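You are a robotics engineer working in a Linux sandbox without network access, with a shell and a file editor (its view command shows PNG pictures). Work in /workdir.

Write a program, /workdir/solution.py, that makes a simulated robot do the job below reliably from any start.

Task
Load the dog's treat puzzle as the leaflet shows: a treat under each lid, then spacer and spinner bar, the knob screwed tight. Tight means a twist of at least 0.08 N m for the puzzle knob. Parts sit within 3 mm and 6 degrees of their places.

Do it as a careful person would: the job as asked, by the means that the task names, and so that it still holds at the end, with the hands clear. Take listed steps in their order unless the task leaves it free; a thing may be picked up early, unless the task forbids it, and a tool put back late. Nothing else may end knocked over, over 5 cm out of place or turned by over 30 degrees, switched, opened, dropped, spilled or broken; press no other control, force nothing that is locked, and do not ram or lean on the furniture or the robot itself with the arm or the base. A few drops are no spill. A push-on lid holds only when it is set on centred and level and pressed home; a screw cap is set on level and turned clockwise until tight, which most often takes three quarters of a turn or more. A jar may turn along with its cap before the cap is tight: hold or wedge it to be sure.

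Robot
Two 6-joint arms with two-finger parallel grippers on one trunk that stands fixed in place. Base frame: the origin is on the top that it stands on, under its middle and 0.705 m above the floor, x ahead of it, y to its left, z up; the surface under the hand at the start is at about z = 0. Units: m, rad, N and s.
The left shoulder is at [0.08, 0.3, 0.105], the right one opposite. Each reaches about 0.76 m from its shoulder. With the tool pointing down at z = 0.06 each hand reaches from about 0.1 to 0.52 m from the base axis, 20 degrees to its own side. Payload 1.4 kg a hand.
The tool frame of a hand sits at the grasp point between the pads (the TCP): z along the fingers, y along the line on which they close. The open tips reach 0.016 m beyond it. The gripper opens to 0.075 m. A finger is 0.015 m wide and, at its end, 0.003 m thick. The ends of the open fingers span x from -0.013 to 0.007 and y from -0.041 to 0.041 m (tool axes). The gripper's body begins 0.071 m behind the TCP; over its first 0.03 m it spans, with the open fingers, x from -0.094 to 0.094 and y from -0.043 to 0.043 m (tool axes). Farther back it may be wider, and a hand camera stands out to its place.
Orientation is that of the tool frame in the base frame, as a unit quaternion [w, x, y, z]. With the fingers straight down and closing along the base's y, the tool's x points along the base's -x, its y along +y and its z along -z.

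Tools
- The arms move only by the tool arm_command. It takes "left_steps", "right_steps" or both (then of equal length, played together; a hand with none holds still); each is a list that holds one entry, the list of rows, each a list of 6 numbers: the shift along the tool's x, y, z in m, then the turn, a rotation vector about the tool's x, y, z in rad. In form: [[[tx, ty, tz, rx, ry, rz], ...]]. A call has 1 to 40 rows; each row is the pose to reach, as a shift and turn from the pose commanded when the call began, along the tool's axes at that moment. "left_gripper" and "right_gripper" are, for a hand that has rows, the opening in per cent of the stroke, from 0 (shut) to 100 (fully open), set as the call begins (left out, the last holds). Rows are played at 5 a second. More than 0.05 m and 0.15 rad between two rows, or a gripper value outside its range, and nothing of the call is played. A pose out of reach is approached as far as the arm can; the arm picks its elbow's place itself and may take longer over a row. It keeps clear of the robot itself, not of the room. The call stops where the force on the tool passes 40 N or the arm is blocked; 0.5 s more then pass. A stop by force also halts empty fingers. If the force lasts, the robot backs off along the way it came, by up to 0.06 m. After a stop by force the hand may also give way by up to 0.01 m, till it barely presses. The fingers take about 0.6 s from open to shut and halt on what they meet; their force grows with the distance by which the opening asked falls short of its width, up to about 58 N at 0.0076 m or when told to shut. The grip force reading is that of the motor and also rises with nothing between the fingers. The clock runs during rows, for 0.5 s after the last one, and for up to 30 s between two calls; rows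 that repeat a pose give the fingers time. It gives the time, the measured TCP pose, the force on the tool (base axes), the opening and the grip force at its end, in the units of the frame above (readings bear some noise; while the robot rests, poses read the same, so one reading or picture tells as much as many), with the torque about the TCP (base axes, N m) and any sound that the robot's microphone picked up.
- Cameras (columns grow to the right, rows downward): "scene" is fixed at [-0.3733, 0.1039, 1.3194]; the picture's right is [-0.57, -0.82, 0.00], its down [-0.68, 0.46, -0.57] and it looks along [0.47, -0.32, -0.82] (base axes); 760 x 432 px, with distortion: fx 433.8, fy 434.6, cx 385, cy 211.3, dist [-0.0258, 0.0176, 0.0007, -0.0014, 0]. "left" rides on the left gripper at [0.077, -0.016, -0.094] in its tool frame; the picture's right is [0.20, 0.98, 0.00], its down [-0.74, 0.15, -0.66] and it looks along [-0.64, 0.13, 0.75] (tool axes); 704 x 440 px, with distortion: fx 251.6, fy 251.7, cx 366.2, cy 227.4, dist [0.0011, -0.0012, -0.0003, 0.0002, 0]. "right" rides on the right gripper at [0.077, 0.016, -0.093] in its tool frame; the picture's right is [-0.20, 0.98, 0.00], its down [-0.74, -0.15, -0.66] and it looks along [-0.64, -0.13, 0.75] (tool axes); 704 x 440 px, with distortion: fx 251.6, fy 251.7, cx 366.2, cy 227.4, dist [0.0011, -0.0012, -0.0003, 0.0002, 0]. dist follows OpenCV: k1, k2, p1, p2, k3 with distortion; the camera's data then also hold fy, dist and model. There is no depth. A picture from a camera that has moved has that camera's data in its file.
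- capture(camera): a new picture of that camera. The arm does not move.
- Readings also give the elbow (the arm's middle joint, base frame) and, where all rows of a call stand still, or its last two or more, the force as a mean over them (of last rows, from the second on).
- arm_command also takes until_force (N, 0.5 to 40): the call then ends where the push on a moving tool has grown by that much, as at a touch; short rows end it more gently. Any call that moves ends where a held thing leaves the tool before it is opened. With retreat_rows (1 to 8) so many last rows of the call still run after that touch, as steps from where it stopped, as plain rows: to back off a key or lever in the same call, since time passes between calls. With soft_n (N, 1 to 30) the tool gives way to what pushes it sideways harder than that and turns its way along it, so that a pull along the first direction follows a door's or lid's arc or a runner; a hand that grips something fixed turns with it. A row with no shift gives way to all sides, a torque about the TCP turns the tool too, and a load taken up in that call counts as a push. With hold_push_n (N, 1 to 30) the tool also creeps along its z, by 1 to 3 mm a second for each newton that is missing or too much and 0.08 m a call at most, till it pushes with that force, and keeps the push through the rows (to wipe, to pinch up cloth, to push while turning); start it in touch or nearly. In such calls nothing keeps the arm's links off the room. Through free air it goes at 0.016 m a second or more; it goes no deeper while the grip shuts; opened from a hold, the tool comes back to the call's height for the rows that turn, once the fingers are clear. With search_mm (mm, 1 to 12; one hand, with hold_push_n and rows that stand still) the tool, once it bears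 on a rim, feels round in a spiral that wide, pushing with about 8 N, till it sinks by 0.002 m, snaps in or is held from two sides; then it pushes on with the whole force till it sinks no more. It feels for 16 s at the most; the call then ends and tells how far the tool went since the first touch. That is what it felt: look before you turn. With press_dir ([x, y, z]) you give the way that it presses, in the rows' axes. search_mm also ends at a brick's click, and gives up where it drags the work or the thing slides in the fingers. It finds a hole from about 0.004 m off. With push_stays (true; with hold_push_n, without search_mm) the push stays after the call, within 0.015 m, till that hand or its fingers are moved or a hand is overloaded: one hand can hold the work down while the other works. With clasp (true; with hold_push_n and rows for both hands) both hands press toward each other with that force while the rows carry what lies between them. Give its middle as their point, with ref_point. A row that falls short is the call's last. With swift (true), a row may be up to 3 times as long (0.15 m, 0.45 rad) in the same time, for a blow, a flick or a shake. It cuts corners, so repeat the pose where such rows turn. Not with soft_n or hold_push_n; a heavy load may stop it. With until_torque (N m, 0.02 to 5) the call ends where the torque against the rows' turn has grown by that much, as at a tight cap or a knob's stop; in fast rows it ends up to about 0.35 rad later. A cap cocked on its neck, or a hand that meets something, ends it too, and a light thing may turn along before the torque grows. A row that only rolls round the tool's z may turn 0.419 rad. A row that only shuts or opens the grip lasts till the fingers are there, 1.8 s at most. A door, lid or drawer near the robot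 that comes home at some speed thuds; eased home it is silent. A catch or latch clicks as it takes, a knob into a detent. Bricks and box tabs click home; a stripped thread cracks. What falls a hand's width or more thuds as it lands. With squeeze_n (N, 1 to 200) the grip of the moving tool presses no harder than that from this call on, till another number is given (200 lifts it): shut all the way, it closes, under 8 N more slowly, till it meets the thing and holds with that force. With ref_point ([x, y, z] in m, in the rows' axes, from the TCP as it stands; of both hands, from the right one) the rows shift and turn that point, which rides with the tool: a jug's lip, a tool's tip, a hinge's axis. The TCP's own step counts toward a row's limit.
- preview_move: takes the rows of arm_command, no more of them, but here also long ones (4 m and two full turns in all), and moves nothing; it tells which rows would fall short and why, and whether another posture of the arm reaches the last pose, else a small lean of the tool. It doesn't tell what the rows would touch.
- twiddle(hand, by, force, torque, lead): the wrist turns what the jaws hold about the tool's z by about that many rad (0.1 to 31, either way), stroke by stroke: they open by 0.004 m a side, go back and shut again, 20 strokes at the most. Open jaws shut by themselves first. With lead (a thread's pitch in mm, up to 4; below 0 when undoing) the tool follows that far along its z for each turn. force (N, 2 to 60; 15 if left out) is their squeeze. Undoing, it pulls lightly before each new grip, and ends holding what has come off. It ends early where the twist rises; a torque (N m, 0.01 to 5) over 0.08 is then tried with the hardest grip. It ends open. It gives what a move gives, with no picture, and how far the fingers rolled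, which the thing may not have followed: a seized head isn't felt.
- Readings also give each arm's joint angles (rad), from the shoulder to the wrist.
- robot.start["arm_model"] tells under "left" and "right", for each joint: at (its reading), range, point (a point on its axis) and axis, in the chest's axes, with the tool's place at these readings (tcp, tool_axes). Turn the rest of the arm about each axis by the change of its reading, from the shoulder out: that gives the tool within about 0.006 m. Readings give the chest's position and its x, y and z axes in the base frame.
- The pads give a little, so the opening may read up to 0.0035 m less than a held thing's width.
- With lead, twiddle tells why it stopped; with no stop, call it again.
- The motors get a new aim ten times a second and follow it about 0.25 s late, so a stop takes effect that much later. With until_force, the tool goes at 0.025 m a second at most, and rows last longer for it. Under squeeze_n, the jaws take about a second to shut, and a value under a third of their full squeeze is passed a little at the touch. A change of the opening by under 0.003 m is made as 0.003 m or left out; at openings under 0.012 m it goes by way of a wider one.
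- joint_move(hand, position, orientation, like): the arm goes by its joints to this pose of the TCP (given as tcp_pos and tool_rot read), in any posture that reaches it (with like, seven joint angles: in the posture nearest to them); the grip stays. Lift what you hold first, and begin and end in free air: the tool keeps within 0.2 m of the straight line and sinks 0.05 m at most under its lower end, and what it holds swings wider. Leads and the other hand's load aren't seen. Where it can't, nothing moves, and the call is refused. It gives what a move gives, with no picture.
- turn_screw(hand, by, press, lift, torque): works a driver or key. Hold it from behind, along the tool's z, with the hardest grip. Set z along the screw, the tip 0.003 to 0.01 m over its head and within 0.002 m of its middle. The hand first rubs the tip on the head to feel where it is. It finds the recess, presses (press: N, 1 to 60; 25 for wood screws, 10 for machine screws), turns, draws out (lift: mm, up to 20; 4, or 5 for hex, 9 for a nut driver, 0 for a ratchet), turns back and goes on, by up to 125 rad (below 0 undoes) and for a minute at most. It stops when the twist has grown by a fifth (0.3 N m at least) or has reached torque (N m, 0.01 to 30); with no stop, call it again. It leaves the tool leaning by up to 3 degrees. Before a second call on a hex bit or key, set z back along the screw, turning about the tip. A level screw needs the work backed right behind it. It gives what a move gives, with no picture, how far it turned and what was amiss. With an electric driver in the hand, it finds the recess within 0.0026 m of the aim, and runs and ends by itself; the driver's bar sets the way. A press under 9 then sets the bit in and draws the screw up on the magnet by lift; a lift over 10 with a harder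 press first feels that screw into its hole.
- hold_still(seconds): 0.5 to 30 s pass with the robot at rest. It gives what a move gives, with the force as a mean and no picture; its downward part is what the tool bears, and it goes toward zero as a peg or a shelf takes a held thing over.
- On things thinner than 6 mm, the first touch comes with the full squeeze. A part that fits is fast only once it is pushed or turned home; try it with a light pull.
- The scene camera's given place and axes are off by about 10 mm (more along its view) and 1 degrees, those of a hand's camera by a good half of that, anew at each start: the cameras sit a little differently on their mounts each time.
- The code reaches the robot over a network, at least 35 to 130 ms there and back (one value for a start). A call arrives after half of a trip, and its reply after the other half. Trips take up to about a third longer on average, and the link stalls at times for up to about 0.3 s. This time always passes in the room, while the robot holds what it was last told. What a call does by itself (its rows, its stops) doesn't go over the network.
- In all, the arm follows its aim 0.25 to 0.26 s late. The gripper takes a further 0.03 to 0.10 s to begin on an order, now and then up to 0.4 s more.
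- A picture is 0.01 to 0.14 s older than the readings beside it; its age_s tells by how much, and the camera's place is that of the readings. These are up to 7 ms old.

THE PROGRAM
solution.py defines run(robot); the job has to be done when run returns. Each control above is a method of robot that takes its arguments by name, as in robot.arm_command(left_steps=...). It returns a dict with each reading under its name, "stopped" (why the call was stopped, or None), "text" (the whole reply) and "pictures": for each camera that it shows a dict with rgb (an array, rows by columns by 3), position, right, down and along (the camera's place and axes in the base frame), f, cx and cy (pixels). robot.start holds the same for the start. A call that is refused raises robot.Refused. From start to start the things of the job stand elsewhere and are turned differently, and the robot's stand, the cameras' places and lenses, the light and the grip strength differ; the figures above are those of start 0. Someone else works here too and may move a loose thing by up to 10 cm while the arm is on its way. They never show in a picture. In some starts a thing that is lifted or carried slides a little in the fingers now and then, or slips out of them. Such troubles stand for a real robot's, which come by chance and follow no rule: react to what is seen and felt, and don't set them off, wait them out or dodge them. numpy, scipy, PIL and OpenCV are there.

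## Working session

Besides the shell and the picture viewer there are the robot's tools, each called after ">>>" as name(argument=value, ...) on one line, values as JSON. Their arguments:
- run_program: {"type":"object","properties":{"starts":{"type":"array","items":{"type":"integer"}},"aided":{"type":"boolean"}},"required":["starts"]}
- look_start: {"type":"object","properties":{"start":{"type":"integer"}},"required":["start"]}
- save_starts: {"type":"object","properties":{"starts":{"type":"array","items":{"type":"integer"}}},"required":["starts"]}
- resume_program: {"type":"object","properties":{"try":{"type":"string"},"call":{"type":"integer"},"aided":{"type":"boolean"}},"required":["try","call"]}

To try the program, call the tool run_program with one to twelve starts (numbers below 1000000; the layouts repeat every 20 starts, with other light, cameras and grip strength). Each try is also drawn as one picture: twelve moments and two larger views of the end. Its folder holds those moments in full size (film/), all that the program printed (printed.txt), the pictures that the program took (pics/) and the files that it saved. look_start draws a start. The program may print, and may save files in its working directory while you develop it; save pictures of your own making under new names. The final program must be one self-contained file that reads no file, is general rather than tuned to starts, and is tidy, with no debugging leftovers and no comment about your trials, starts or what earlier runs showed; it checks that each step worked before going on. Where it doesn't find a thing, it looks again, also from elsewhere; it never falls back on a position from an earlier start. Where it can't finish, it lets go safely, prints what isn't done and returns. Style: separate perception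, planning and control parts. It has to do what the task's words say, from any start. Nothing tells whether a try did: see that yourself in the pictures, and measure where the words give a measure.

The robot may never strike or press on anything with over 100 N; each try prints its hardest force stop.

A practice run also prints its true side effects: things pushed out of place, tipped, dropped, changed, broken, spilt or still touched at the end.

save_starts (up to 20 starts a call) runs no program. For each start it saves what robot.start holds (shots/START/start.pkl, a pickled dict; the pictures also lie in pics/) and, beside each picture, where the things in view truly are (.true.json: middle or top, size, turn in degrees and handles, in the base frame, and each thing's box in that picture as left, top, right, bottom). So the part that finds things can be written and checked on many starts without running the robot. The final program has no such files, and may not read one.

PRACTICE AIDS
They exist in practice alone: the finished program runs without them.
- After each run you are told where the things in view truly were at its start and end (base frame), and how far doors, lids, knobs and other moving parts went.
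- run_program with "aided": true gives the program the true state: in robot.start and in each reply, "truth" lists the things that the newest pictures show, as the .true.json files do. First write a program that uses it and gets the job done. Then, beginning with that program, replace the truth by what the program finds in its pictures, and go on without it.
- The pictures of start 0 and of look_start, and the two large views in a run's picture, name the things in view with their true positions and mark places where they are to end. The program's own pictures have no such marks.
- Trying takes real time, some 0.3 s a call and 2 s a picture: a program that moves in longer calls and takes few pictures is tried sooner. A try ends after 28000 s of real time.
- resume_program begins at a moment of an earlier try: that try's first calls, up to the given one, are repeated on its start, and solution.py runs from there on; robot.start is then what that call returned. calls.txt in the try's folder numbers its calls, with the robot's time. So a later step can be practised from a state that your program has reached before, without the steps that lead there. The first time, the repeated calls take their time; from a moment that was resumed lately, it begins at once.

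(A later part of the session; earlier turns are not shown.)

View /workdir/runs/014_start77/film.png

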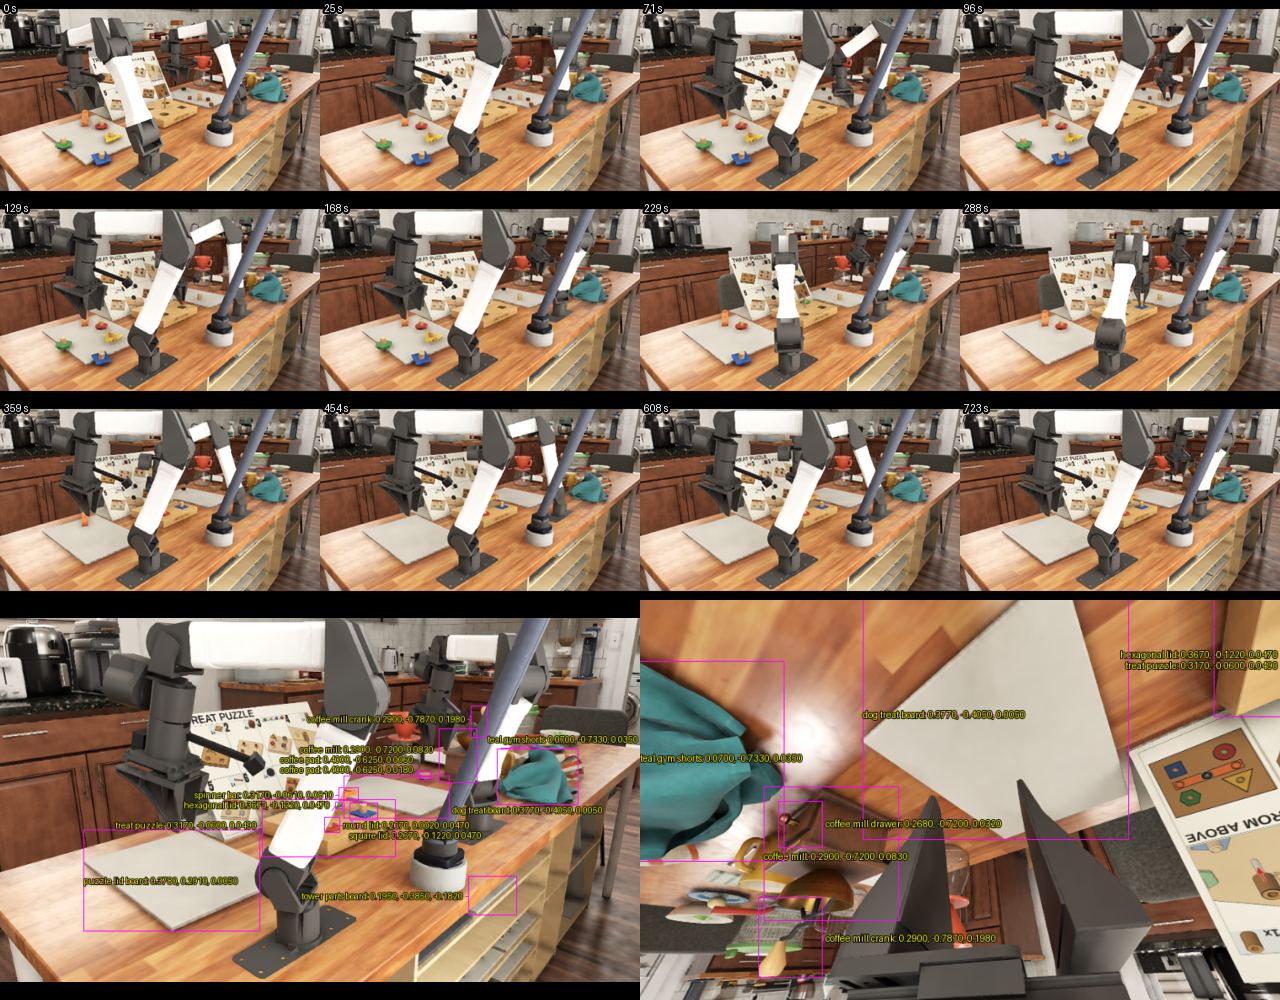

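```bash
cd /workdir && ls dev src && cat dev/tr.sh && dev/tr.sh 014 60 152 178 | cut -c1-220
```

```text
dev:
an1.py
an10.py
an11.py
an12.py
an13.py
an14.py
an15.py
an16.py
an17.py
an18.py
an2.py
an3.py
an4.py
an5.py
an6.py
an7.py
an8.py
an9.py
ba.py
ba6.py
ba7.py
ba8.py
bas.py
build.sh
cal4.py
calls.py
crops.py
det4.py
det6.py
ex1.py
ex2.py
ex3.py
ex4.py
fake.py
geo.py
kin.py
layouts.json
lib.py
mont.py
obs.pkl
obs5.pkl
pecks.py
plan20.py
resume.py
rv.py
show.py
slides.py
src_v0
sv4.py
tr.sh

src:
00_head.py
10_geometry.py
20_shapes.py
30_fit.py
35_calibration.py
37_search.py
40_scene.py
50_planning.py
60_control.py
70_job.py
90_dev.py
#!/bin/sh
# tr.sh RUN START FROM TO
awk -v a=$3 -v b=$4 '$1>=a && $1<=b' /workdir/runs/$(printf %03d $1)_start$2/trace.txt | sed 's/load True//; s/ bias \[[^]]*\]//' | tr -s ' ' | cut -c1-${W:-150}awk: fatal: cannot open file `/workdir/runs/012_start60/trace.txt' for reading: No such file or directory
```

```bash
cd /workdir && cat dev/build.sh && cat src/70_job.py
```

```text
#!/bin/sh
cd /workdir
if [ "$1" = final ]; then cat src/[0-8]*.py > solution.py; else cat src/[0-8]*.py src/90_dev.py > solution.py; fi
python -c "import ast;ast.parse(open('/workdir/solution.py').read())" && wc -l solution.py


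# ----------------------------------------------------------------------------
# Control: the job
# ----------------------------------------------------------------------------

class GiveUp(Exception):
    """The job cannot be finished."""


class Job:
    ATTEMPTS = 12
    STROKES = 20
    SEATED = 0.12           # N m: the rise of the twist that ends a stroke with the knob
    TIGHT = 0.15            # N m: the least twist that the knob must then bear, well over the 0.08 asked
    HOVER = 13 * MM         # how high over its entry a part is first brought
    # Stations (azimuth, radius, height, lean) from which each hand first looks round, and further ones.
    SURVEY = [(70, 0.22, 0.24, 28), (15, 0.22, 0.24, 28), (-40, 0.22, 0.24, 28),
              (-45, 0.15, 0.14, 4), (15, 0.15, 0.14, 4), (75, 0.15, 0.14, 4)]
    SECOND_SURVEY = [(40, 0.2, 0.26, 34), (-12, 0.2, 0.26, 34), (-62, 0.2, 0.26, 34), (-20, 0.2, 0.18, 12)]

    def __init__(self, robot):
        self.robot, self.scene = robot, Scene(robot.start)
        self.arms = {side: Arm(robot, self.scene.calibration, side) for side in SIDES}
        self.planner = Planner(self.scene, lambda side: self.arms[side].tool)
        self.to_do = list(STEPS)
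        self.busy = None            # the arm that is not parked
        self.upset = False          # whether that arm has yet to recover from a setback
        self.view = None            # the latest picture
        self.source = None          # the tool's pose at the latest grasp
        self.last_seen = {}         # where each kind of part was last sought
        self.astray = Counter()     # how many parts of each kind were picked up but not put down as intended

    # Getting about

    def travel(self, side, tool, opening=None):
        """Bring a hand to a pose by a clear way, after parking the other one; an empty hand may take an opening."""
        arm = self.arms[side]
        if self.busy not in (None, arm):
            self.park()
        self.busy, arm.trim = arm, np.zeros(6)
        goal, opening = self.scene.calibration.nearest_joints(side, tool), None if arm.load else opening
        path = None if np.isnan(goal).any() else self.planner.route(side, arm.joints, goal, arm.opening, arm.load)
        if path is not None:
            arm.follow(path, 0.75 if arm.load else 1.0,
                       **(arm.fingers(opening) if opening and opening < arm.opening else {}))
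        if path is None or pose_gap(arm.tool, tool) > 0.015:
            self.planner.barred.append((side, tool))
            raise Setback("the hand cannot get there")
        if arm.unsure:
            arm.sync()
        if opening and opening > arm.opening + 3 * MM:
            arm.let_go(opening)
        return arm

    def park(self):
        self.travel(self.busy.side, self.planner.parked(self.busy.side))
        self.busy = None

    def look(self, arm):
        """Take a picture, and see in it where the hand and what it holds truly are."""
        if arm.load and not arm.holds:
            raise Setback(f"the {arm.load.kind.name} has slipped out")
        view = self.view = arm.snapshot()
        self.scene.locate(view)
        arm.trust(view)
        if arm.load:
            self.scene.track_load(view)
        return view

    def look_at(self, point, distance, sides=SIDES):
        """Go and look at a point; None if no hand can."""
        choice = self.planner.lookout(point, distance, sides)
        return choice and self.look(self.travel(*choice, LOOKOUT_OPENING))

    def views_of(self, task):
        """The latest picture and, as far as they are asked for, others of the task's place."""
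        yield self.view
        for distance in (0.17, 0.2):
            view = self.look_at((self.scene.puzzle @ task.place)[:3, 3], distance)
            if view:
                yield view

    # Finding things

    def draw_in(self):
        """Bring both hands up and in from wherever they start, and park them."""
        for side, arm in self.arms.items():
            x, y, _ = arm.tool[:3, 3] - arm.model.base
            azimuth = np.degrees(np.arctan2(y if side == "left" else -y, x))
            poses = [self.planner.station(side, azimuth, 0.25, 0.2, 20), self.planner.parked(side)]
            arm.sync()
            arm.follow(self.scene.calibration.joints(side, np.array(poses)))

    def look_round(self, side, stations):
        """Pictures from those of the stations that the hand can get to."""
        views = []
        for station in stations:
            try:
                views.append(self.travel(side, self.planner.station(side, *station)).snapshot())
            except Setback:
                self.recover()
        return views

    def survey(self):
        """Look round with both hands: calibrate the cameras and the arms, and find the puzzle and the parts."""
        scene, views = self.scene, []
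        for stations in (self.SURVEY, self.SECOND_SURVEY):
            for side in SIDES[::-1]:
                new = self.look_round(side, stations)
                views += new
                for view in new:
                    view.cast = self.arms[side].cast = colour_cast(new)
                    scene.learn_seat(view)
            if any(scene.find_puzzle(view) for view in sorted(views, key=lambda view: abs(view.eye[1]))):
                break
        else:
            raise GiveUp("the puzzle is nowhere to be seen")
        for view in views * 2:
            if not view.located:
                scene.locate(view)
        for side in SIDES:
            if sum(view.located for view in views if view.side == side) < 2:
                self.look_at(scene.puzzle[:3, 3], 0.3, [side])
        scene.stage = scene.puzzle
        for view in views:
            scene.aim(view)
            scene.floor.add(view)
        for view in views:
            scene.scan(view)

    def find(self, kind):
        """A loose part of this kind that a close look has shown."""
        scene = self.scene
        places = self.planner.search_places(self.last_seen.get(kind, scene.puzzle[:3, 3]))
        while places:
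            things = [thing for thing in scene.ranked(kind) if thing.evidence > 0.25 + 0.05 * thing.tries]
            for thing in things[:scene.missing(kind)]:
                if thing.seen_in and thing.evidence > SURE:
                    return thing
            if things:
                things[0].tries += 1
                view = self.look_at(things[0].place, 0.15 + 0.02 * min(things[0].tries, 3))
            else:
                view = self.look_at(places.pop(0), 0.27)
            if view:
                scene.scan(view, strayed=+self.astray)
        raise GiveUp(f"no {kind.name} is to be found")

    # Picking up and setting down

    def hover(self, thing, task):
        """Choose a grasp and hold a hand over it, till a look from there bears it out. Returns the arm and the plan."""
        for looks in range(5):
            plan = self.planner.transfer(thing, task, 0.4 * 2 ** looks)
            if plan is None:
                thing.seen_in = None
                raise Setback(f"no grasp suits the {thing.kind.name}")
            arm, above = self.arms[plan.side], backed(plan.tool, APPROACH)
            if looks and pose_gap(above, arm.tool) < 0.03:
                return arm, plan
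            view = self.look(self.travel(plan.side, above, thing.kind.width + GRIP_ROOM))
            self.scene.scan(view)
            if thing.seen_in is not view:
                thing.seen_in = None
                self.planner.barred.append((plan.side, plan.tool))
                raise Setback(f"the {thing.kind.name} is not where it was")
        raise Setback(f"the {thing.kind.name} looks different each time")

    def pick(self, thing, task):
        """Take a part in hand. Returns the arm and the plan."""
        kind, self.last_seen[thing.kind] = thing.kind, thing.place
        arm, plan = self.hover(thing, task)
        above, expected = backed(plan.tool, APPROACH), thing.place
        arm.glide([above, plan.tool] if pose_gap(above, arm.tool) > 6 * MM else [plan.tool], 0.4)
        self.scene.scan(self.look(arm), [kind])
        if gap_xy(thing.place, expected) > 10 * MM:
            raise Setback(f"the {kind.name} has moved")
        tool, part = shifted([plan.tool, plan.part], thing.place - expected)
        arm.reach(tool, 1.5 * MM, 2)
        if pose_gap(arm.tool, tool) > 8 * MM:
            self.planner.barred.append((arm.side, tool))
            raise Setback(f"the hand does not get to the {kind.name}")
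        arm.grip(kind.squeeze)
        if not -5 * MM < arm.opening - kind.width < 7 * MM:
            thing.seen_in, thing.evidence, thing.tries = None, 0.8 * thing.evidence, thing.tries + 1
            raise Setback(f"the fingers did not close on the {kind.name}")
        self.source, self.astray[kind] = arm.tool, self.astray[kind] + 1
        arm.load = self.scene.picked(thing, inverse(arm.tool) @ part, arm.side)
        arm.glide([shifted(arm.tool, 4 * MM * UP), backed(arm.tool, APPROACH)], 0.4)
        self.look(arm)
        return arm, plan

    def release(self, arm, room, rise=3 * MM):
        """Open the fingers by this much, draw back, first straight up, and look."""
        arm.let_go(arm.opening + room)
        above = shifted(arm.tool, rise * UP)
        arm.glide([above, backed(above, APPROACH - rise)], 0.4, touching=True)
        return self.look(arm)

    def set_down(self, arm, part, level):
        """Put the held part on a flat spot, and see how it has come to lie."""
        kind = arm.load.kind
        self.last_seen[kind] = part[:3, 3]
        self.look(self.travel(arm.side, backed(part @ inverse(arm.load.pose), 0.025)))
        arm.glide([shifted(part, -2 * MM * UP) @ inverse(arm.load.pose)], 0.2, touching=True)
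        self.scene.expect(kind, pose(turn_z(yaw_of(part)), np.r_[part[:2, 3], level + kind.foot]))
        self.astray[kind] -= 1
        self.scene.scan(self.release(arm, GRIP_ROOM))

    # Fitting a part

    def aimed(self, goal, height):
        return shifted(self.scene.puzzle @ goal, height * UP)

    def height_over(self, arm, goal):
        return (arm.tool @ arm.load.pose)[2, 3] - self.aimed(goal, 0.0)[2, 3]

    def present(self, arm, task):
        """Bring the held part over its place. Returns the pose in the puzzle's frame that it is to get."""
        scene, kind, height = self.scene, task.kind, task.entry + self.HOVER
        for tries in range(3):
            goals = self.aimed(task.place @ symmetries(kind), task.release)
            best = self.planner.best_goal(arm.side, arm.load, goals, height - task.release)
            if best is None:
                raise Setback(f"the {kind.name} cannot be fitted as it is held")
            goal = task.place @ symmetries(kind)[best]
            view = self.look(self.travel(arm.side, self.aimed(goal, height) @ inverse(arm.load.pose)))
            if view.located or tries:
                if pose_gap(arm.tool @ arm.load.pose, self.aimed(goal, height)) < 0.012:
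                    arm.offset = -arm.trim
                    return goal
            elif not scene.find_puzzle(view):
                view = self.look_at(scene.puzzle[:3, 3], 0.3, [arm.side])
                if not (view and (view.located or scene.find_puzzle(view))):
                    break
        raise Setback("the puzzle is not where it was")

    def line_up(self, arm, goal, height, tolerance):
        """Hold the part at this height over its goal, correcting by sight till it is within the tolerance."""
        for tries in range(4):
            arm.settle(self.aimed(goal, height) @ inverse(arm.load.pose))
            self.look(arm)
            arm.note_miss()
            miss = step_between(arm.tool @ arm.load.pose, self.aimed(goal, height))
            if np.hypot(*miss[:2]) < tolerance + 0.15 * MM * tries and np.linalg.norm(miss[3:]) < 0.03:
                return

    def drop_in(self, arm, task, goal):
        """Let a treat go as low in its well as the fingers reach."""
        self.line_up(arm, goal, task.entry + 5 * MM, 1.5 * MM)
        sink = self.planner.sink(task, self.aimed(goal, task.release) @ inverse(arm.load.pose), arm.opening + 6 * MM)
        arm.descend(self.height_over(arm, goal) - task.release + sink, 0.2)
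        self.release(arm, 5 * MM, sink + 3 * MM)

    def engage(self, arm, task, goal):
        """Get a part started on the post or in its well. Returns the height to which it has been pushed."""
        depth, is_lid = min(task.entry + 2 * MM, 14 * MM), task.kind in LIDS.values()
        started = task.entry - (2 * MM if task.kind is KNOB else min(task.entry, depth) / 2)
        for aside in self.planner.PECKS:
            aim = shifted(goal, (inverse(self.scene.puzzle) @ arm.tool)[:3, :2] @ aside * [1, 1, 0])
            self.line_up(arm, aim, task.entry + 3.5 * MM, 0.7 * MM)
            arm.descend(self.height_over(arm, goal) - task.entry + depth)
            for radius in [0.0, *(self.planner.CIRCLES if is_lid else ())]:
                if radius:
                    arm.rub(radius)
                located, height = self.look(arm).located, self.height_over(arm, goal)
                if height < started:
                    return task.entry - depth
            if located and not is_lid and abs(height - task.entry) < 6 * MM:
                arm.load.felt(arm.tool[2, :3], task.entry - 0.6 * MM - height)
        raise Setback(f"the {task.name} does not go in")

    def slide_home(self, arm, task, goal):
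        """Put a lid in its well, or a part on the post, and press it lightly on its seat."""
        height = self.engage(arm, task, goal)
        for depth in (3 * MM, 15 * MM):
            arm.descend(height + depth, 0.2)
            height = -depth
            self.look(arm)
            if self.height_over(arm, goal) < 2.5 * MM:
                break
        if self.height_over(arm, goal) > 5 * MM:
            raise Setback(f"the {task.name} sticks")
        if task.kind in (SPACER, BAR):
            self.scene.put(task)
        self.release(arm, 12 * MM)

    def start_thread(self, arm, task, goal):
        """Set the knob on the post and turn it till it withstands a light pull."""
        for _ in range(4):
            self.engage(arm, task, goal)
            self.scene.put(task)
            angles = np.linspace(0.0, min(arm.model.limits[5, 1] - 0.3 - arm.angles[5], 2.6), 12)[1:]
            arm.twist(self.planner.wound(shifted(arm.tool, -3 * MM * UP), angles), self.TIGHT)
            self.look(arm)
            low, height = arm.tool, self.height_over(arm, goal)
            arm.glide([shifted(low, 9 * MM * UP)], 0.2, touching=True)
            self.look(arm)
            if self.height_over(arm, goal) < height + 4.5 * MM:
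                arm.glide([low], 0.2, touching=True)
                self.release(arm, GRIP_ROOM)
                return
            del self.scene.fitted[task]
            goal = self.present(arm, task)
        raise Setback("the knob does not take the thread")

    def install(self, arm, task):
        """Fit the held part in its place, and check that it sits there."""
        goal = self.present(arm, task)
        self.last_seen[task.kind] = self.aimed(goal, 0.0)[:3, 3]
        self.scene.calibration.loosen_puzzle(0.3 * MM, 0.1)
        {TREAT: self.drop_in, KNOB: self.start_thread}.get(task.kind, self.slide_home)(arm, task, goal)
        if task not in self.scene.fitted and not self.sits(task):
            raise Setback(f"the {task.name} is not in its place")
        self.scene.put(task)
        self.astray[task.kind] -= 1

    def sits(self, task):
        """Whether the task's part is to be seen in its place."""
        return any(self.scene.shows_in_place(view, task) for view in self.views_of(task))

    def lose(self, task):
        """Note that a part which was thought to be fitted is not."""
        del self.scene.fitted[task]
        self.astray[task.kind] += 1
        self.last_seen[task.kind] = self.aimed(task.place, 0.0)[:3, 3]
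        return Setback(f"the {task.name} has left its place")

    # The spinner bar and the knob, once they are on the post

    def straighten(self, task):
        """Turn the bar till it lies as in the leaflet."""
        scene = self.scene
        for _ in range(4):
            yaws = (scene.bar_yaw(view, task) for view in self.views_of(task))
            yaw = next((yaw for yaw in yaws if yaw is not None), None)
            if yaw is None:
                raise self.lose(task)
            places = pose(turn_z(np.linspace(yaw, 0.0, 9))) @ task.place
            scene.fitted[task] = places[0]
            if abs(yaw) < np.radians(3.0):
                return
            choice = self.planner.spin(*scene.puzzle @ places[::8])
            if choice is None:
                raise GiveUp("no hand can turn the spinner bar")
            side, grips = choice[0], places @ choice[1]
            arm = self.travel(side, backed(scene.puzzle @ grips[0], 0.03), BAR.width + GRIP_ROOM)
            self.look(arm)
            arm.glide(scene.puzzle @ grips[:1], 0.4)
            arm.grip(8.0)
            arm.glide(scene.puzzle @ grips[1:], 0.3, touching=True)
            scene.fitted[task] = task.place
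            self.release(arm, GRIP_ROOM)
        raise Setback("the spinner bar does not stay straight")

    def firm_twist(self, arm):
        """Twist the knob on in a firm grip, which slips well before anything else gives; tell whether it is tight."""
        arm.grip(25.0)
        torques = []
        for tool in self.planner.wound(arm.tool, np.linspace(0.08, 0.26, 4)):
            arm.glide([tool], 0.4, touching=True)
            torques.append(arm.reply[arm.side + "_wrist_torque"][2])
        return np.mean(torques) > self.TIGHT

    def tighten(self, task):
        """Screw the knob down, stroke by stroke, till it is tight on its seat."""
        scene, opening = self.scene, KNOB.width + GRIP_ROOM
        strokes = {side: self.planner.stroke(side, scene.puzzle @ task.place) for side in SIDES}
        side = min(SIDES, key=lambda side: strokes[side][1] - (self.arms[side] is self.busy))
        stroke, height = inverse(scene.puzzle) @ strokes[side][0], (scene.fitted[task] - task.place)[2, 3]
        arm = self.travel(side, self.aimed(stroke[0], 0.035), opening)
        for count in range(self.STROKES):
            seen = scene.knob_height(self.look(arm), task)
            height = np.clip(height if seen is None else (height + seen) / 2, 0.0, task.entry)
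            scene.fitted[task] = shifted(task.place, height * UP)
            arm.reach(self.aimed(stroke[0], height), 2 * MM, 2)
            arm.grip(14.0)
            if abs(arm.opening - KNOB.width) > 4 * MM:
                raise self.lose(task)
            height = max(height - 0.7 * MM, 0.0)
            stopped = arm.twist(self.aimed(stroke[1:], height), self.SEATED)
            if (stopped or count > 12) and self.firm_twist(arm):
                self.release(arm, GRIP_ROOM)
                break
            arm.let_go(opening)
            behind = stroke[:np.argmin(pose_gap(self.aimed(stroke, height), arm.tool)) + 1]
            arm.glide(self.aimed(behind[::-1], height), 1.0)
        else:
            raise GiveUp("the knob does not get tight")
        if all((scene.knob_height(view, task) or 0.0) > 3.5 * MM for view in self.views_of(task)):
            raise GiveUp("the knob jams above its seat")

    # The whole

    def recover(self):
        """After a setback, get the busy hand into free air and put down what it still holds."""
        arm, scene = self.busy, self.scene
        if arm is not None:
            if arm.load:
                arm.grip(arm.load.kind.squeeze)
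                if not arm.holds:
                    scene.dropped(arm.load.kind, arm.tool[:3, 3])
                    self.last_seen[arm.load.kind] = arm.tool[:3, 3]
            if not arm.holds or not scene.missing(arm.load.kind):
                arm.let_go(max(arm.opening, 0.02) + 8 * MM)
            arm.glide(self.planner.way_out(arm.side, arm.tool, arm.opening, arm.load), 0.4, touching=True)
            arm.sync()
            if scene.stage is not None:
                scene.scan(self.look(arm), strayed=() if arm.load else +self.astray)
            if arm.load:
                back = self.source @ arm.load.pose
                self.set_down(arm, *self.planner.put_aside(arm.side, arm.load, arm.tool)
                              or (back, apply(back, arm.load.kind.shape.corners)[:, 2].min()))
        self.upset = False

    def persist(self, action, task):
        """Try an action till it tells that it is done, recovering from setbacks."""
        for _ in range(self.ATTEMPTS):
            try:
                if self.upset:
                    self.recover()
                if action(task):
                    return
            except Setback:
                self.upset = True
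        raise GiveUp(f"the {task.name} would not go in its place")

    def advance(self, task):
        """Take a step of the leaflet on as far as one grasp gets it; tell whether it is done."""
        scene, kind = self.scene, task.kind
        if self.astray[kind] and task not in scene.fitted and self.sits(task):
            scene.put(task)
        if task not in scene.fitted:
            arm, plan = self.pick(self.find(kind), task)
            if plan.level is not None:
                self.set_down(arm, plan.goal, plan.level)
                return False
            self.install(arm, task)
        if kind is BAR:
            self.straighten(task)
        if kind is KNOB:
            self.tighten(task)
        return True

    def recheck(self, task):
        """Make sure that a lid or the bar has stayed in its place, and put it back if not."""
        if task.kind is not BAR and task in self.scene.fitted and not self.sits(task):
            raise self.lose(task)
        return self.advance(task)

    def load_puzzle(self):
        self.draw_in()
        self.survey()
        for task in STEPS:
            self.persist(self.advance, task)
            self.to_do.remove(task)
        for task in [task for task in STEPS if task.kind in (*LIDS.values(), BAR)]:
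            self.to_do = [task]
            self.persist(self.recheck, task)

    def clear_hands(self):
        """Put down whatever is still held, and park."""
        for _ in range(3):
            try:
                if self.upset:
                    self.recover()
                if self.busy:
                    self.park()
                return
            except (Setback, self.robot.Refused):
                self.upset = True
        print("Not done: a hand could not be brought clear.")


def run(robot):
    job = Job(robot)
    try:
        job.load_puzzle()
    except (GiveUp, Setback, robot.Refused) as reason:
        job.upset = True
        print(f"Stopped: {reason}. Not done: {', '.join(task.name for task in job.to_do)}.")
    job.clear_hands()
```

```bash
cd /workdir && W=190 dev/tr.sh 14 60 150 180; echo; W=190 dev/tr.sh 14 66 66 76; echo; W=190 dev/tr.sh 14 73 28 38
```

```text
153 266s plan ('right', 0.3, 'lean', '[15.0]', '') [189.0 162.0 24.8] ev 0.76 err [10.0 5.0 4.8] yaw [-28.4] tilt 20/21
160 276s STOPPED arm_command stopped in row 1 (right hand): the held thing left the tool; the commanded pose is now the measured one
160 276s SETBACK stopped in row 1 (right hand): the held thing left the tool; the commanded pose is now the measured one
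160 276s recover
164 279s plan ('right', 0.5, 'lean', '[12.0]', '') [180.0 148.7 21.3] ev 0.61 err [11.0 -0.3 3.3] yaw [-30.4] tilt 0/0
167 285s plan ('right', -0.3, 'lean', '[12.0]', '') [179.3 148.8 20.9] ev 0.77 err [10.3 -0.2 2.9] yaw [-30.5] tilt 0/0
172 293s grip w 16.8 f 20.6
174 295s loc 0 hand [0.5 0.0 13.6] puz [-140.0 297.0 28.5] tilt [0.4] w 17.0 err [10.0 1.9 2.0] yaw [-29.2] tilt 0/1
176 300s loc 1 hand [0.5 -0.1 13.5] puz [42.6 62.4 29.9] tilt [0.4] w 17.0 err [6.7 -10.6 0.3] yaw [-29.8] tilt 0/1
178 302s loc 1 hand [0.6 -0.1 13.4] puz [44.1 60.0 19.8] tilt [0.1] w 17.0 err [7.5 -10.9 0.3] yaw [-29.9] tilt 0/0
180 304s loc 1 hand [0.6 -0.1 13.4] puz [45.6 63.5 21.5] tilt [0.2] w 17.0 err [7.0 -10.5 -0.1] yaw [-30.0] tilt 0/0

 67 119s plan ('right', -0.6, 'lean', '[0.0]', '') [167.0 -466.4 9.4] ev 0.75 err [-5.0 -4.4 0.4] yaw [1.7] tilt 0/0
 71 127s grip w 0.0 f 21.7
 71 127s SETBACK the fingers did not close on the treat
 71 127s recover
 75 130s plan ('right', 0.3, 'lean', '[0.0]', '') [192.5 -396.4 9.4] ev 0.72 err [-3.5 -3.4 0.4] yaw [-0.4] tilt 0/0

 29 49s found puzzle [284.6 90.1 37.0] [-2.5]
 29 49s surveyed puzzle [271.0 90.4 36.8] [-0.3]
 29 49s treat [('[176.9 -274.5 15.6]', 0.82), ('[207.9 -212.0 18.0]', 0.82), ('[252.6 -79.4 9.3]', 0.54), ('[296.3 -117.8 9.1]', 0.45), ('[45.5 504.0 9.4]', 0.29)]
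 29 49s triangular lid [('[239.5 432.1 25.6]', 0.63)]
 29 49s hexagonal lid [('[493.8 372.1 23.7]', 0.5)]
 29 49s round lid [('[336.4 387.9 22.2]', 0.63)]
 29 49s square lid [('[43.2 457.7 19.4]', 0.64), ('[65.6 466.2 18.1]', 0.23)]
 29 49s spacer [('[325.0 -239.2 26.9]', 0.65), ('[398.4 441.8 25.7]', 0.33)]
 29 49s spinner bar [('[464.2 459.1 6.1]', 0.6), ('[389.9 -393.2 14.8]', 0.38)]
 29 49s knob [('[275.7 -380.5 16.8]', 0.66), ('[80.9 -194.1 12.1]', 0.29)]
 29 49s == TASK advance treat in the hexagonal well
 29 49s plan ('right', 0.4, 'lean', '[0.0]', '') [176.9 -274.5 15.6] ev 0.82 err [-29.1 -64.5 -2.4] yaw [4.7] tilt 0/0
 31 69s SHORT an: row 18 (row 18: the arm would meet the robot's body; short by 0.003 m and 0.052 rad)
 33 70s SETBACK the treat is not where it was
 33 70s recover
 37 74s plan ('right', 0.4, 'lean', '[0.0]', '') [211.0 -351.4 18.4] ev 0.83 err [1.0 -3.4 0.4] yaw [-0.2] tilt 0/0
```

```bash
cd /workdir && cat src/60_control.py
```

```text
# ----------------------------------------------------------------------------
# Control: moving an arm
# ----------------------------------------------------------------------------

class Setback(Exception):
    """A step has gone wrong, but may be tried again."""


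class Arm:
    """Moves one arm along joint paths, making up for the friction and the play in its joints."""

    FRICTION = np.array([4.0, 13.0, 10.0, 9.0, 5.5, 7.0]) * 1e-3    # rad by which a joint trails its command
    PLAY = np.radians([0.17, 0.05, 0.05, 0.05, 0.05, 0.05])         # by which a link trails its joint's reading
    DEAD_BAND = np.array([0.8, 1.5, 1.2, 1.2, 1.5, 4.0]) * 1e-3     # smaller moves are not worth making
    RUN_UP = np.array([11.0, 4.0, 4.0, 4.0, 6.0, 8.0]) * 1e-3       # enough to take up friction and play

    def __init__(self, robot, calibration, side):
        self.robot, self.calibration, self.side, self.model = robot, calibration, side, calibration.arms[side]
        self.reply = robot.start
        self.angles = self.model.solve(tool_reading(self.reply, side))
        self.command = self.model.forward(self.angles)      # the pose that the robot was last told
        self.goal = self.angles                             # the joint angles that this was meant to give
        self.unsure = True                                  # whether that pose is only known from the readings
        self.leads = np.array([-self.FRICTION, self.FRICTION])
        self.play = np.zeros(6)
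        self.trim = np.zeros(6)             # what the latest picture adds to the calibration
        self.offset = np.zeros(6)           # how far beyond a pose the joints must aim to settle at it
        self.load = None
        self.cast = np.ones(3)              # of the hand camera's colours

    @property
    def joints(self):
        return self.angles - self.play

    @property
    def tool(self):
        return self.calibration.tool(self.side, self.joints + self.trim)

    @property
    def opening(self):
        return self.reply[self.side + "_gripper_width"]

    @property
    def holds(self):
        return self.load is not None and self.opening > self.load.kind.width - 6 * MM

    def note(self, angles):
        self.play = np.clip(self.play + angles - self.angles, -self.PLAY, self.PLAY)
        self.angles = angles

    def take(self, reply):
        """Take in the reply to a call; tell whether the arm has gone all the way."""
        self.reply, short = reply, "out of reach" in reply["text"]
        self.note(self.model.solve(tool_reading(reply, self.side)))
        if short or reply["stopped"]:
            self.command, self.goal, self.unsure = self.model.forward(self.angles), self.joints, True
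        if reply["stopped"]:
            raise Setback(reply["stopped"])
        return not short

    def sync(self):
        """Make sure of the commanded pose by naming it outright; the hand must be in free air."""
        tool = self.model.forward(self.angles + self.leads.mean(axis=0))
        x, y, z, w = Rotation.from_matrix(tool[:3, :3]).as_quat().tolist()
        try:
            reply = self.robot.joint_move(hand=self.side, position=tool[:3, 3].tolist(), orientation=[w, x, y, z],
                                          like=list(self.reply[self.side + "_joint angles"]))
        except self.robot.Refused:
            return
        self.command, self.unsure = tool, False
        self.take(reply)

    def send(self, rows, **options):
        """Play rows of joint commands, in as many calls and with as many rows between as the limits demand."""
        tools, (low, high) = [], self.calibration.limits(self.side)
        for tool in self.model.forward(np.clip(rows, low + 0.003, high - 0.003)):
            last = tools[-1] if tools else self.command
            shift, spin = np.linalg.norm(step_between(last, tool).reshape(2, 3), axis=1)
            tools += list(between(last, tool, 1 + int(max(shift / 0.048, spin / 0.145))))
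        while tools:
            steps = inverse(self.command) @ np.array(tools[:40])
            steps = np.c_[steps[:, :3, 3], rotvec_of(steps[:, :3, :3])]
            count = np.argmax(np.r_[np.linalg.norm(steps[:, 3:], axis=1), 9.0] > 2.8)
            self.command, tools = tools[count - 1], tools[count:]
            if not self.take(self.robot.arm_command(**{self.side + "_steps": [steps[:count].tolist()]}, **options)):
                break

    def paced(self, path, pace):
        """Rows along a joint path, easing in and out; at a pace of 1 they are nearly as long as they may be."""
        fine = np.concatenate([np.linspace(a, b, 8, endpoint=False) for a, b in zip(path, path[1:])] + [path[-1:]])
        tools = self.model.forward(fine)
        shift = np.linalg.norm(np.diff(tools[:, :3, 3], axis=0), axis=1)
        spin = np.linalg.norm(rotvec_of(np.swapaxes(tools[:-1, :3, :3], 1, 2) @ tools[1:, :3, :3]), axis=1)
        effort = np.r_[0.0, np.cumsum(np.maximum(shift / 0.04, spin / 0.125) + 1e-9)]
        speeds = np.zeros(0)
        while speeds.sum() < effort[-1]:
            rank = np.arange(1, len(speeds) + 2)
            speeds = np.minimum(pace, np.minimum(0.35 * rank, 0.25 * rank[::-1]))
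        marks = np.cumsum(speeds) / speeds.sum() * effort[-1]
        return np.array([np.interp(marks, effort, column) for column in fine.T]).T

    def drive(self, start, rows, **options):
        """Play rows of joint angles, leading each joint by as much as it trails. Returns the way that each last ran."""
        path = np.vstack([start, rows])
        ways = np.sign(np.diff(path, axis=0)) * (np.ptp(path, axis=0) > self.DEAD_BAND)
        sag, plays = self.leads.mean(axis=0), np.where(ways == 0, self.play, ways * self.PLAY)
        commands = rows + plays + sag + ways * (self.leads[1] - sag)
        if len(rows) > 3:
            self.play, self.angles = plays[-3], self.joints + plays[-3]
        self.goal = rows[-1]
        self.send(np.vstack([commands, commands[-1], rows[-1] + plays[-1] + sag]), **options)
        self.play = np.where(np.ptp(path, axis=0) > 0.01, plays[-1], self.play)
        return ways[-1]

    def follow(self, path, pace=1.0, touching=False, **options):
        """Go through these joint waypoints. A move in free air teaches how far the joints trail."""
        path = np.vstack([self.joints, path])
        way = self.drive(path[0], self.paced(path, pace), **options)
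        if not touching:
            usual = np.array([-self.FRICTION, self.FRICTION])
            self.leads = usual + (self.leads - usual) * np.exp(-np.abs(path[-1] - path[0]).max())
            short = np.clip(self.goal + way * self.PLAY - self.angles, -0.006, 0.006)
            self.leads += np.array([way < 0, way > 0]) * 0.6 * short

    def line(self, poses):
        """Joint angles along straight lines through these tool poses, as far as they are in reach."""
        line = np.concatenate([between(a, b, 1 + int(pose_gap(a, b) / 0.01)) for a, b in zip(poses, poses[1:])])
        joints = self.calibration.nearest_joints(self.side, np.r_[poses[:1], line])
        joints = joints[np.cumsum(np.isnan(joints).any(axis=1)) == 0]
        if len(joints) < 2:
            raise Setback("the way is out of the arm's reach")
        return joints

    def glide(self, tools, pace=0.5, **options):
        """Go in straight lines through these tool poses."""
        self.follow(self.line([self.tool, *tools])[1:] - self.trim, pace, **options)

    def settle(self, tool):
        """Come down to a nearby pose with each joint running the same way every time, so that its miss repeats."""
        goal, *_, higher = self.line([tool, shifted(tool, 4 * MM * UP)]) + self.offset
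        run_up = higher - goal + self.RUN_UP * np.where(higher - goal > 0.1 * self.DEAD_BAND, 1.0, -1.0)
        self.drive(self.joints, goal + np.outer([0.95, 1.0, 0.55, 0.2, 0.0], run_up))
        self.play = -np.sign(run_up) * self.PLAY

    def note_miss(self):
        """Learn from the latest picture by how much the arm has missed the pose at which it was to settle."""
        self.offset = self.goal - self.joints - self.trim

    def descend(self, distance, pace=0.12):
        """Carry the last move on, straight down."""
        above = self.calibration.tool(self.side, self.goal - self.offset)
        line = self.line([above, shifted(above, -distance * UP)])
        self.drive(self.goal, self.paced(self.goal + line - line[0], pace))

    def rub(self, radius):
        """Ease the push of a descent, slide round a circle, and push again in its middle."""
        middle, circle = self.calibration.tool(self.side, self.goal), ring(radius, 10)
        way = at_height(np.r_[[[0.0, 0.0]], circle, circle[:2], [[0.0, 0.0]]], 4 * MM)
        self.drive(self.goal, self.line([middle, *pose(middle[:3, :3], middle[:3, 3] + way), middle]))

    def twist(self, tools, torque):
        """Turn the hand through these poses; tell whether it has met this much torque on the way."""
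        try:
            self.glide(tools, 1.0, touching=True, until_torque=torque)
        except Setback:
            if "torque" not in (self.reply["stopped"] or ""):
                raise
            return True
        return False

    def reach(self, tool, tolerance, tries=3):
        """Bring the TCP to a nearby pose, correcting till it is within the tolerance."""
        for _ in range(tries):
            if np.linalg.norm(self.tool[:3, 3] - tool[:3, 3]) > tolerance or pose_gap(self.tool, tool) > 3 * MM:
                self.glide([tool], 0.3)

    def fingers(self, opening):
        return {self.side + "_gripper": float(np.clip(100 * opening / FULL_OPENING, 0.0, 100.0))}

    def stay(self, rows=1, **options):
        self.take(self.robot.arm_command(**{self.side + "_steps": [[[0.0] * 6] * rows]}, **options))

    def grip(self, squeeze):
        self.stay(2, squeeze_n=squeeze, **self.fingers(0.0))

    def let_go(self, opening):
        self.load = None
        self.stay(2, **self.fingers(opening))

    def snapshot(self):
        """A picture from the hand's camera, taken once the arm has come to rest."""
        for _ in range(3):
            picture = self.robot.capture(camera=self.side)["pictures"][self.side]
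            angles = self.calibration.joints_behind(self.side, picture)
            creep = pose_gap(*self.model.forward([angles, self.angles]))
            self.note(angles)
            if creep < 1.2 * MM:
                break
            self.take(self.robot.hold_still(seconds=0.5))
        return Snapshot(picture, self.cast, self.side, self.joints, self.opening, self.load)

    def trust(self, view):
        """Take the tool to be where this picture, the latest, has placed it."""
        self.trim = np.nan_to_num(self.calibration.joints(self.side, view.tool) - view.joints)
```

```bash
cd /workdir && dev/build.sh final && grep -n -i "truth\|open(\|pickle\|debug\|TODO\|DROPS\|print(" solution.py; head -40 solution.py; cp solution.py /workdir/dev/final_a.py
```

```text
2309 solution.py
2299:        print("Not done: a hand could not be brought clear.")
2308:        print(f"Stopped: {reason}. Not done: {', '.join(task.name for task in job.to_do)}.")
"""Load the dog's treat puzzle: treats, lids, spacer, spinner bar and knob, in the leaflet's order.

The file has five parts: geometry, the shapes of the things, perception, planning and control.
The hand cameras fit the known shapes to the edges in their pictures. The puzzle doubles as the
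target on which the arms' joint readings are calibrated.
"""

from collections import Counter
from dataclasses import dataclass, field
from functools import cached_property, lru_cache

import cv2
import numpy as np
from scipy.linalg import block_diag
from scipy.spatial import ConvexHull
from scipy.spatial.transform import Rotation

# ----------------------------------------------------------------------------
# Geometry: poses are 4 x 4 matrices in the robot's base frame
# ----------------------------------------------------------------------------

UP = np.array([0.0, 0.0, 1.0])
DOWN = np.diag([-1.0, 1.0, -1.0])       # tool axes with the fingers straight down
YAWS = np.radians(np.arange(0, 360, 15))


def unit(v):
    v = np.asarray(v, float)
    return v / np.maximum(np.linalg.norm(v, axis=-1, keepdims=True), 1e-12)


def wrap(angle, period=2 * np.pi):
    return (angle + period / 2) % period - period / 2


def turn(rotvec):
    rotvec = np.array(rotvec, float)
    return Rotation.from_rotvec(rotvec.reshape(-1, 3)).as_matrix().reshape(rotvec.shape + (3,))
```

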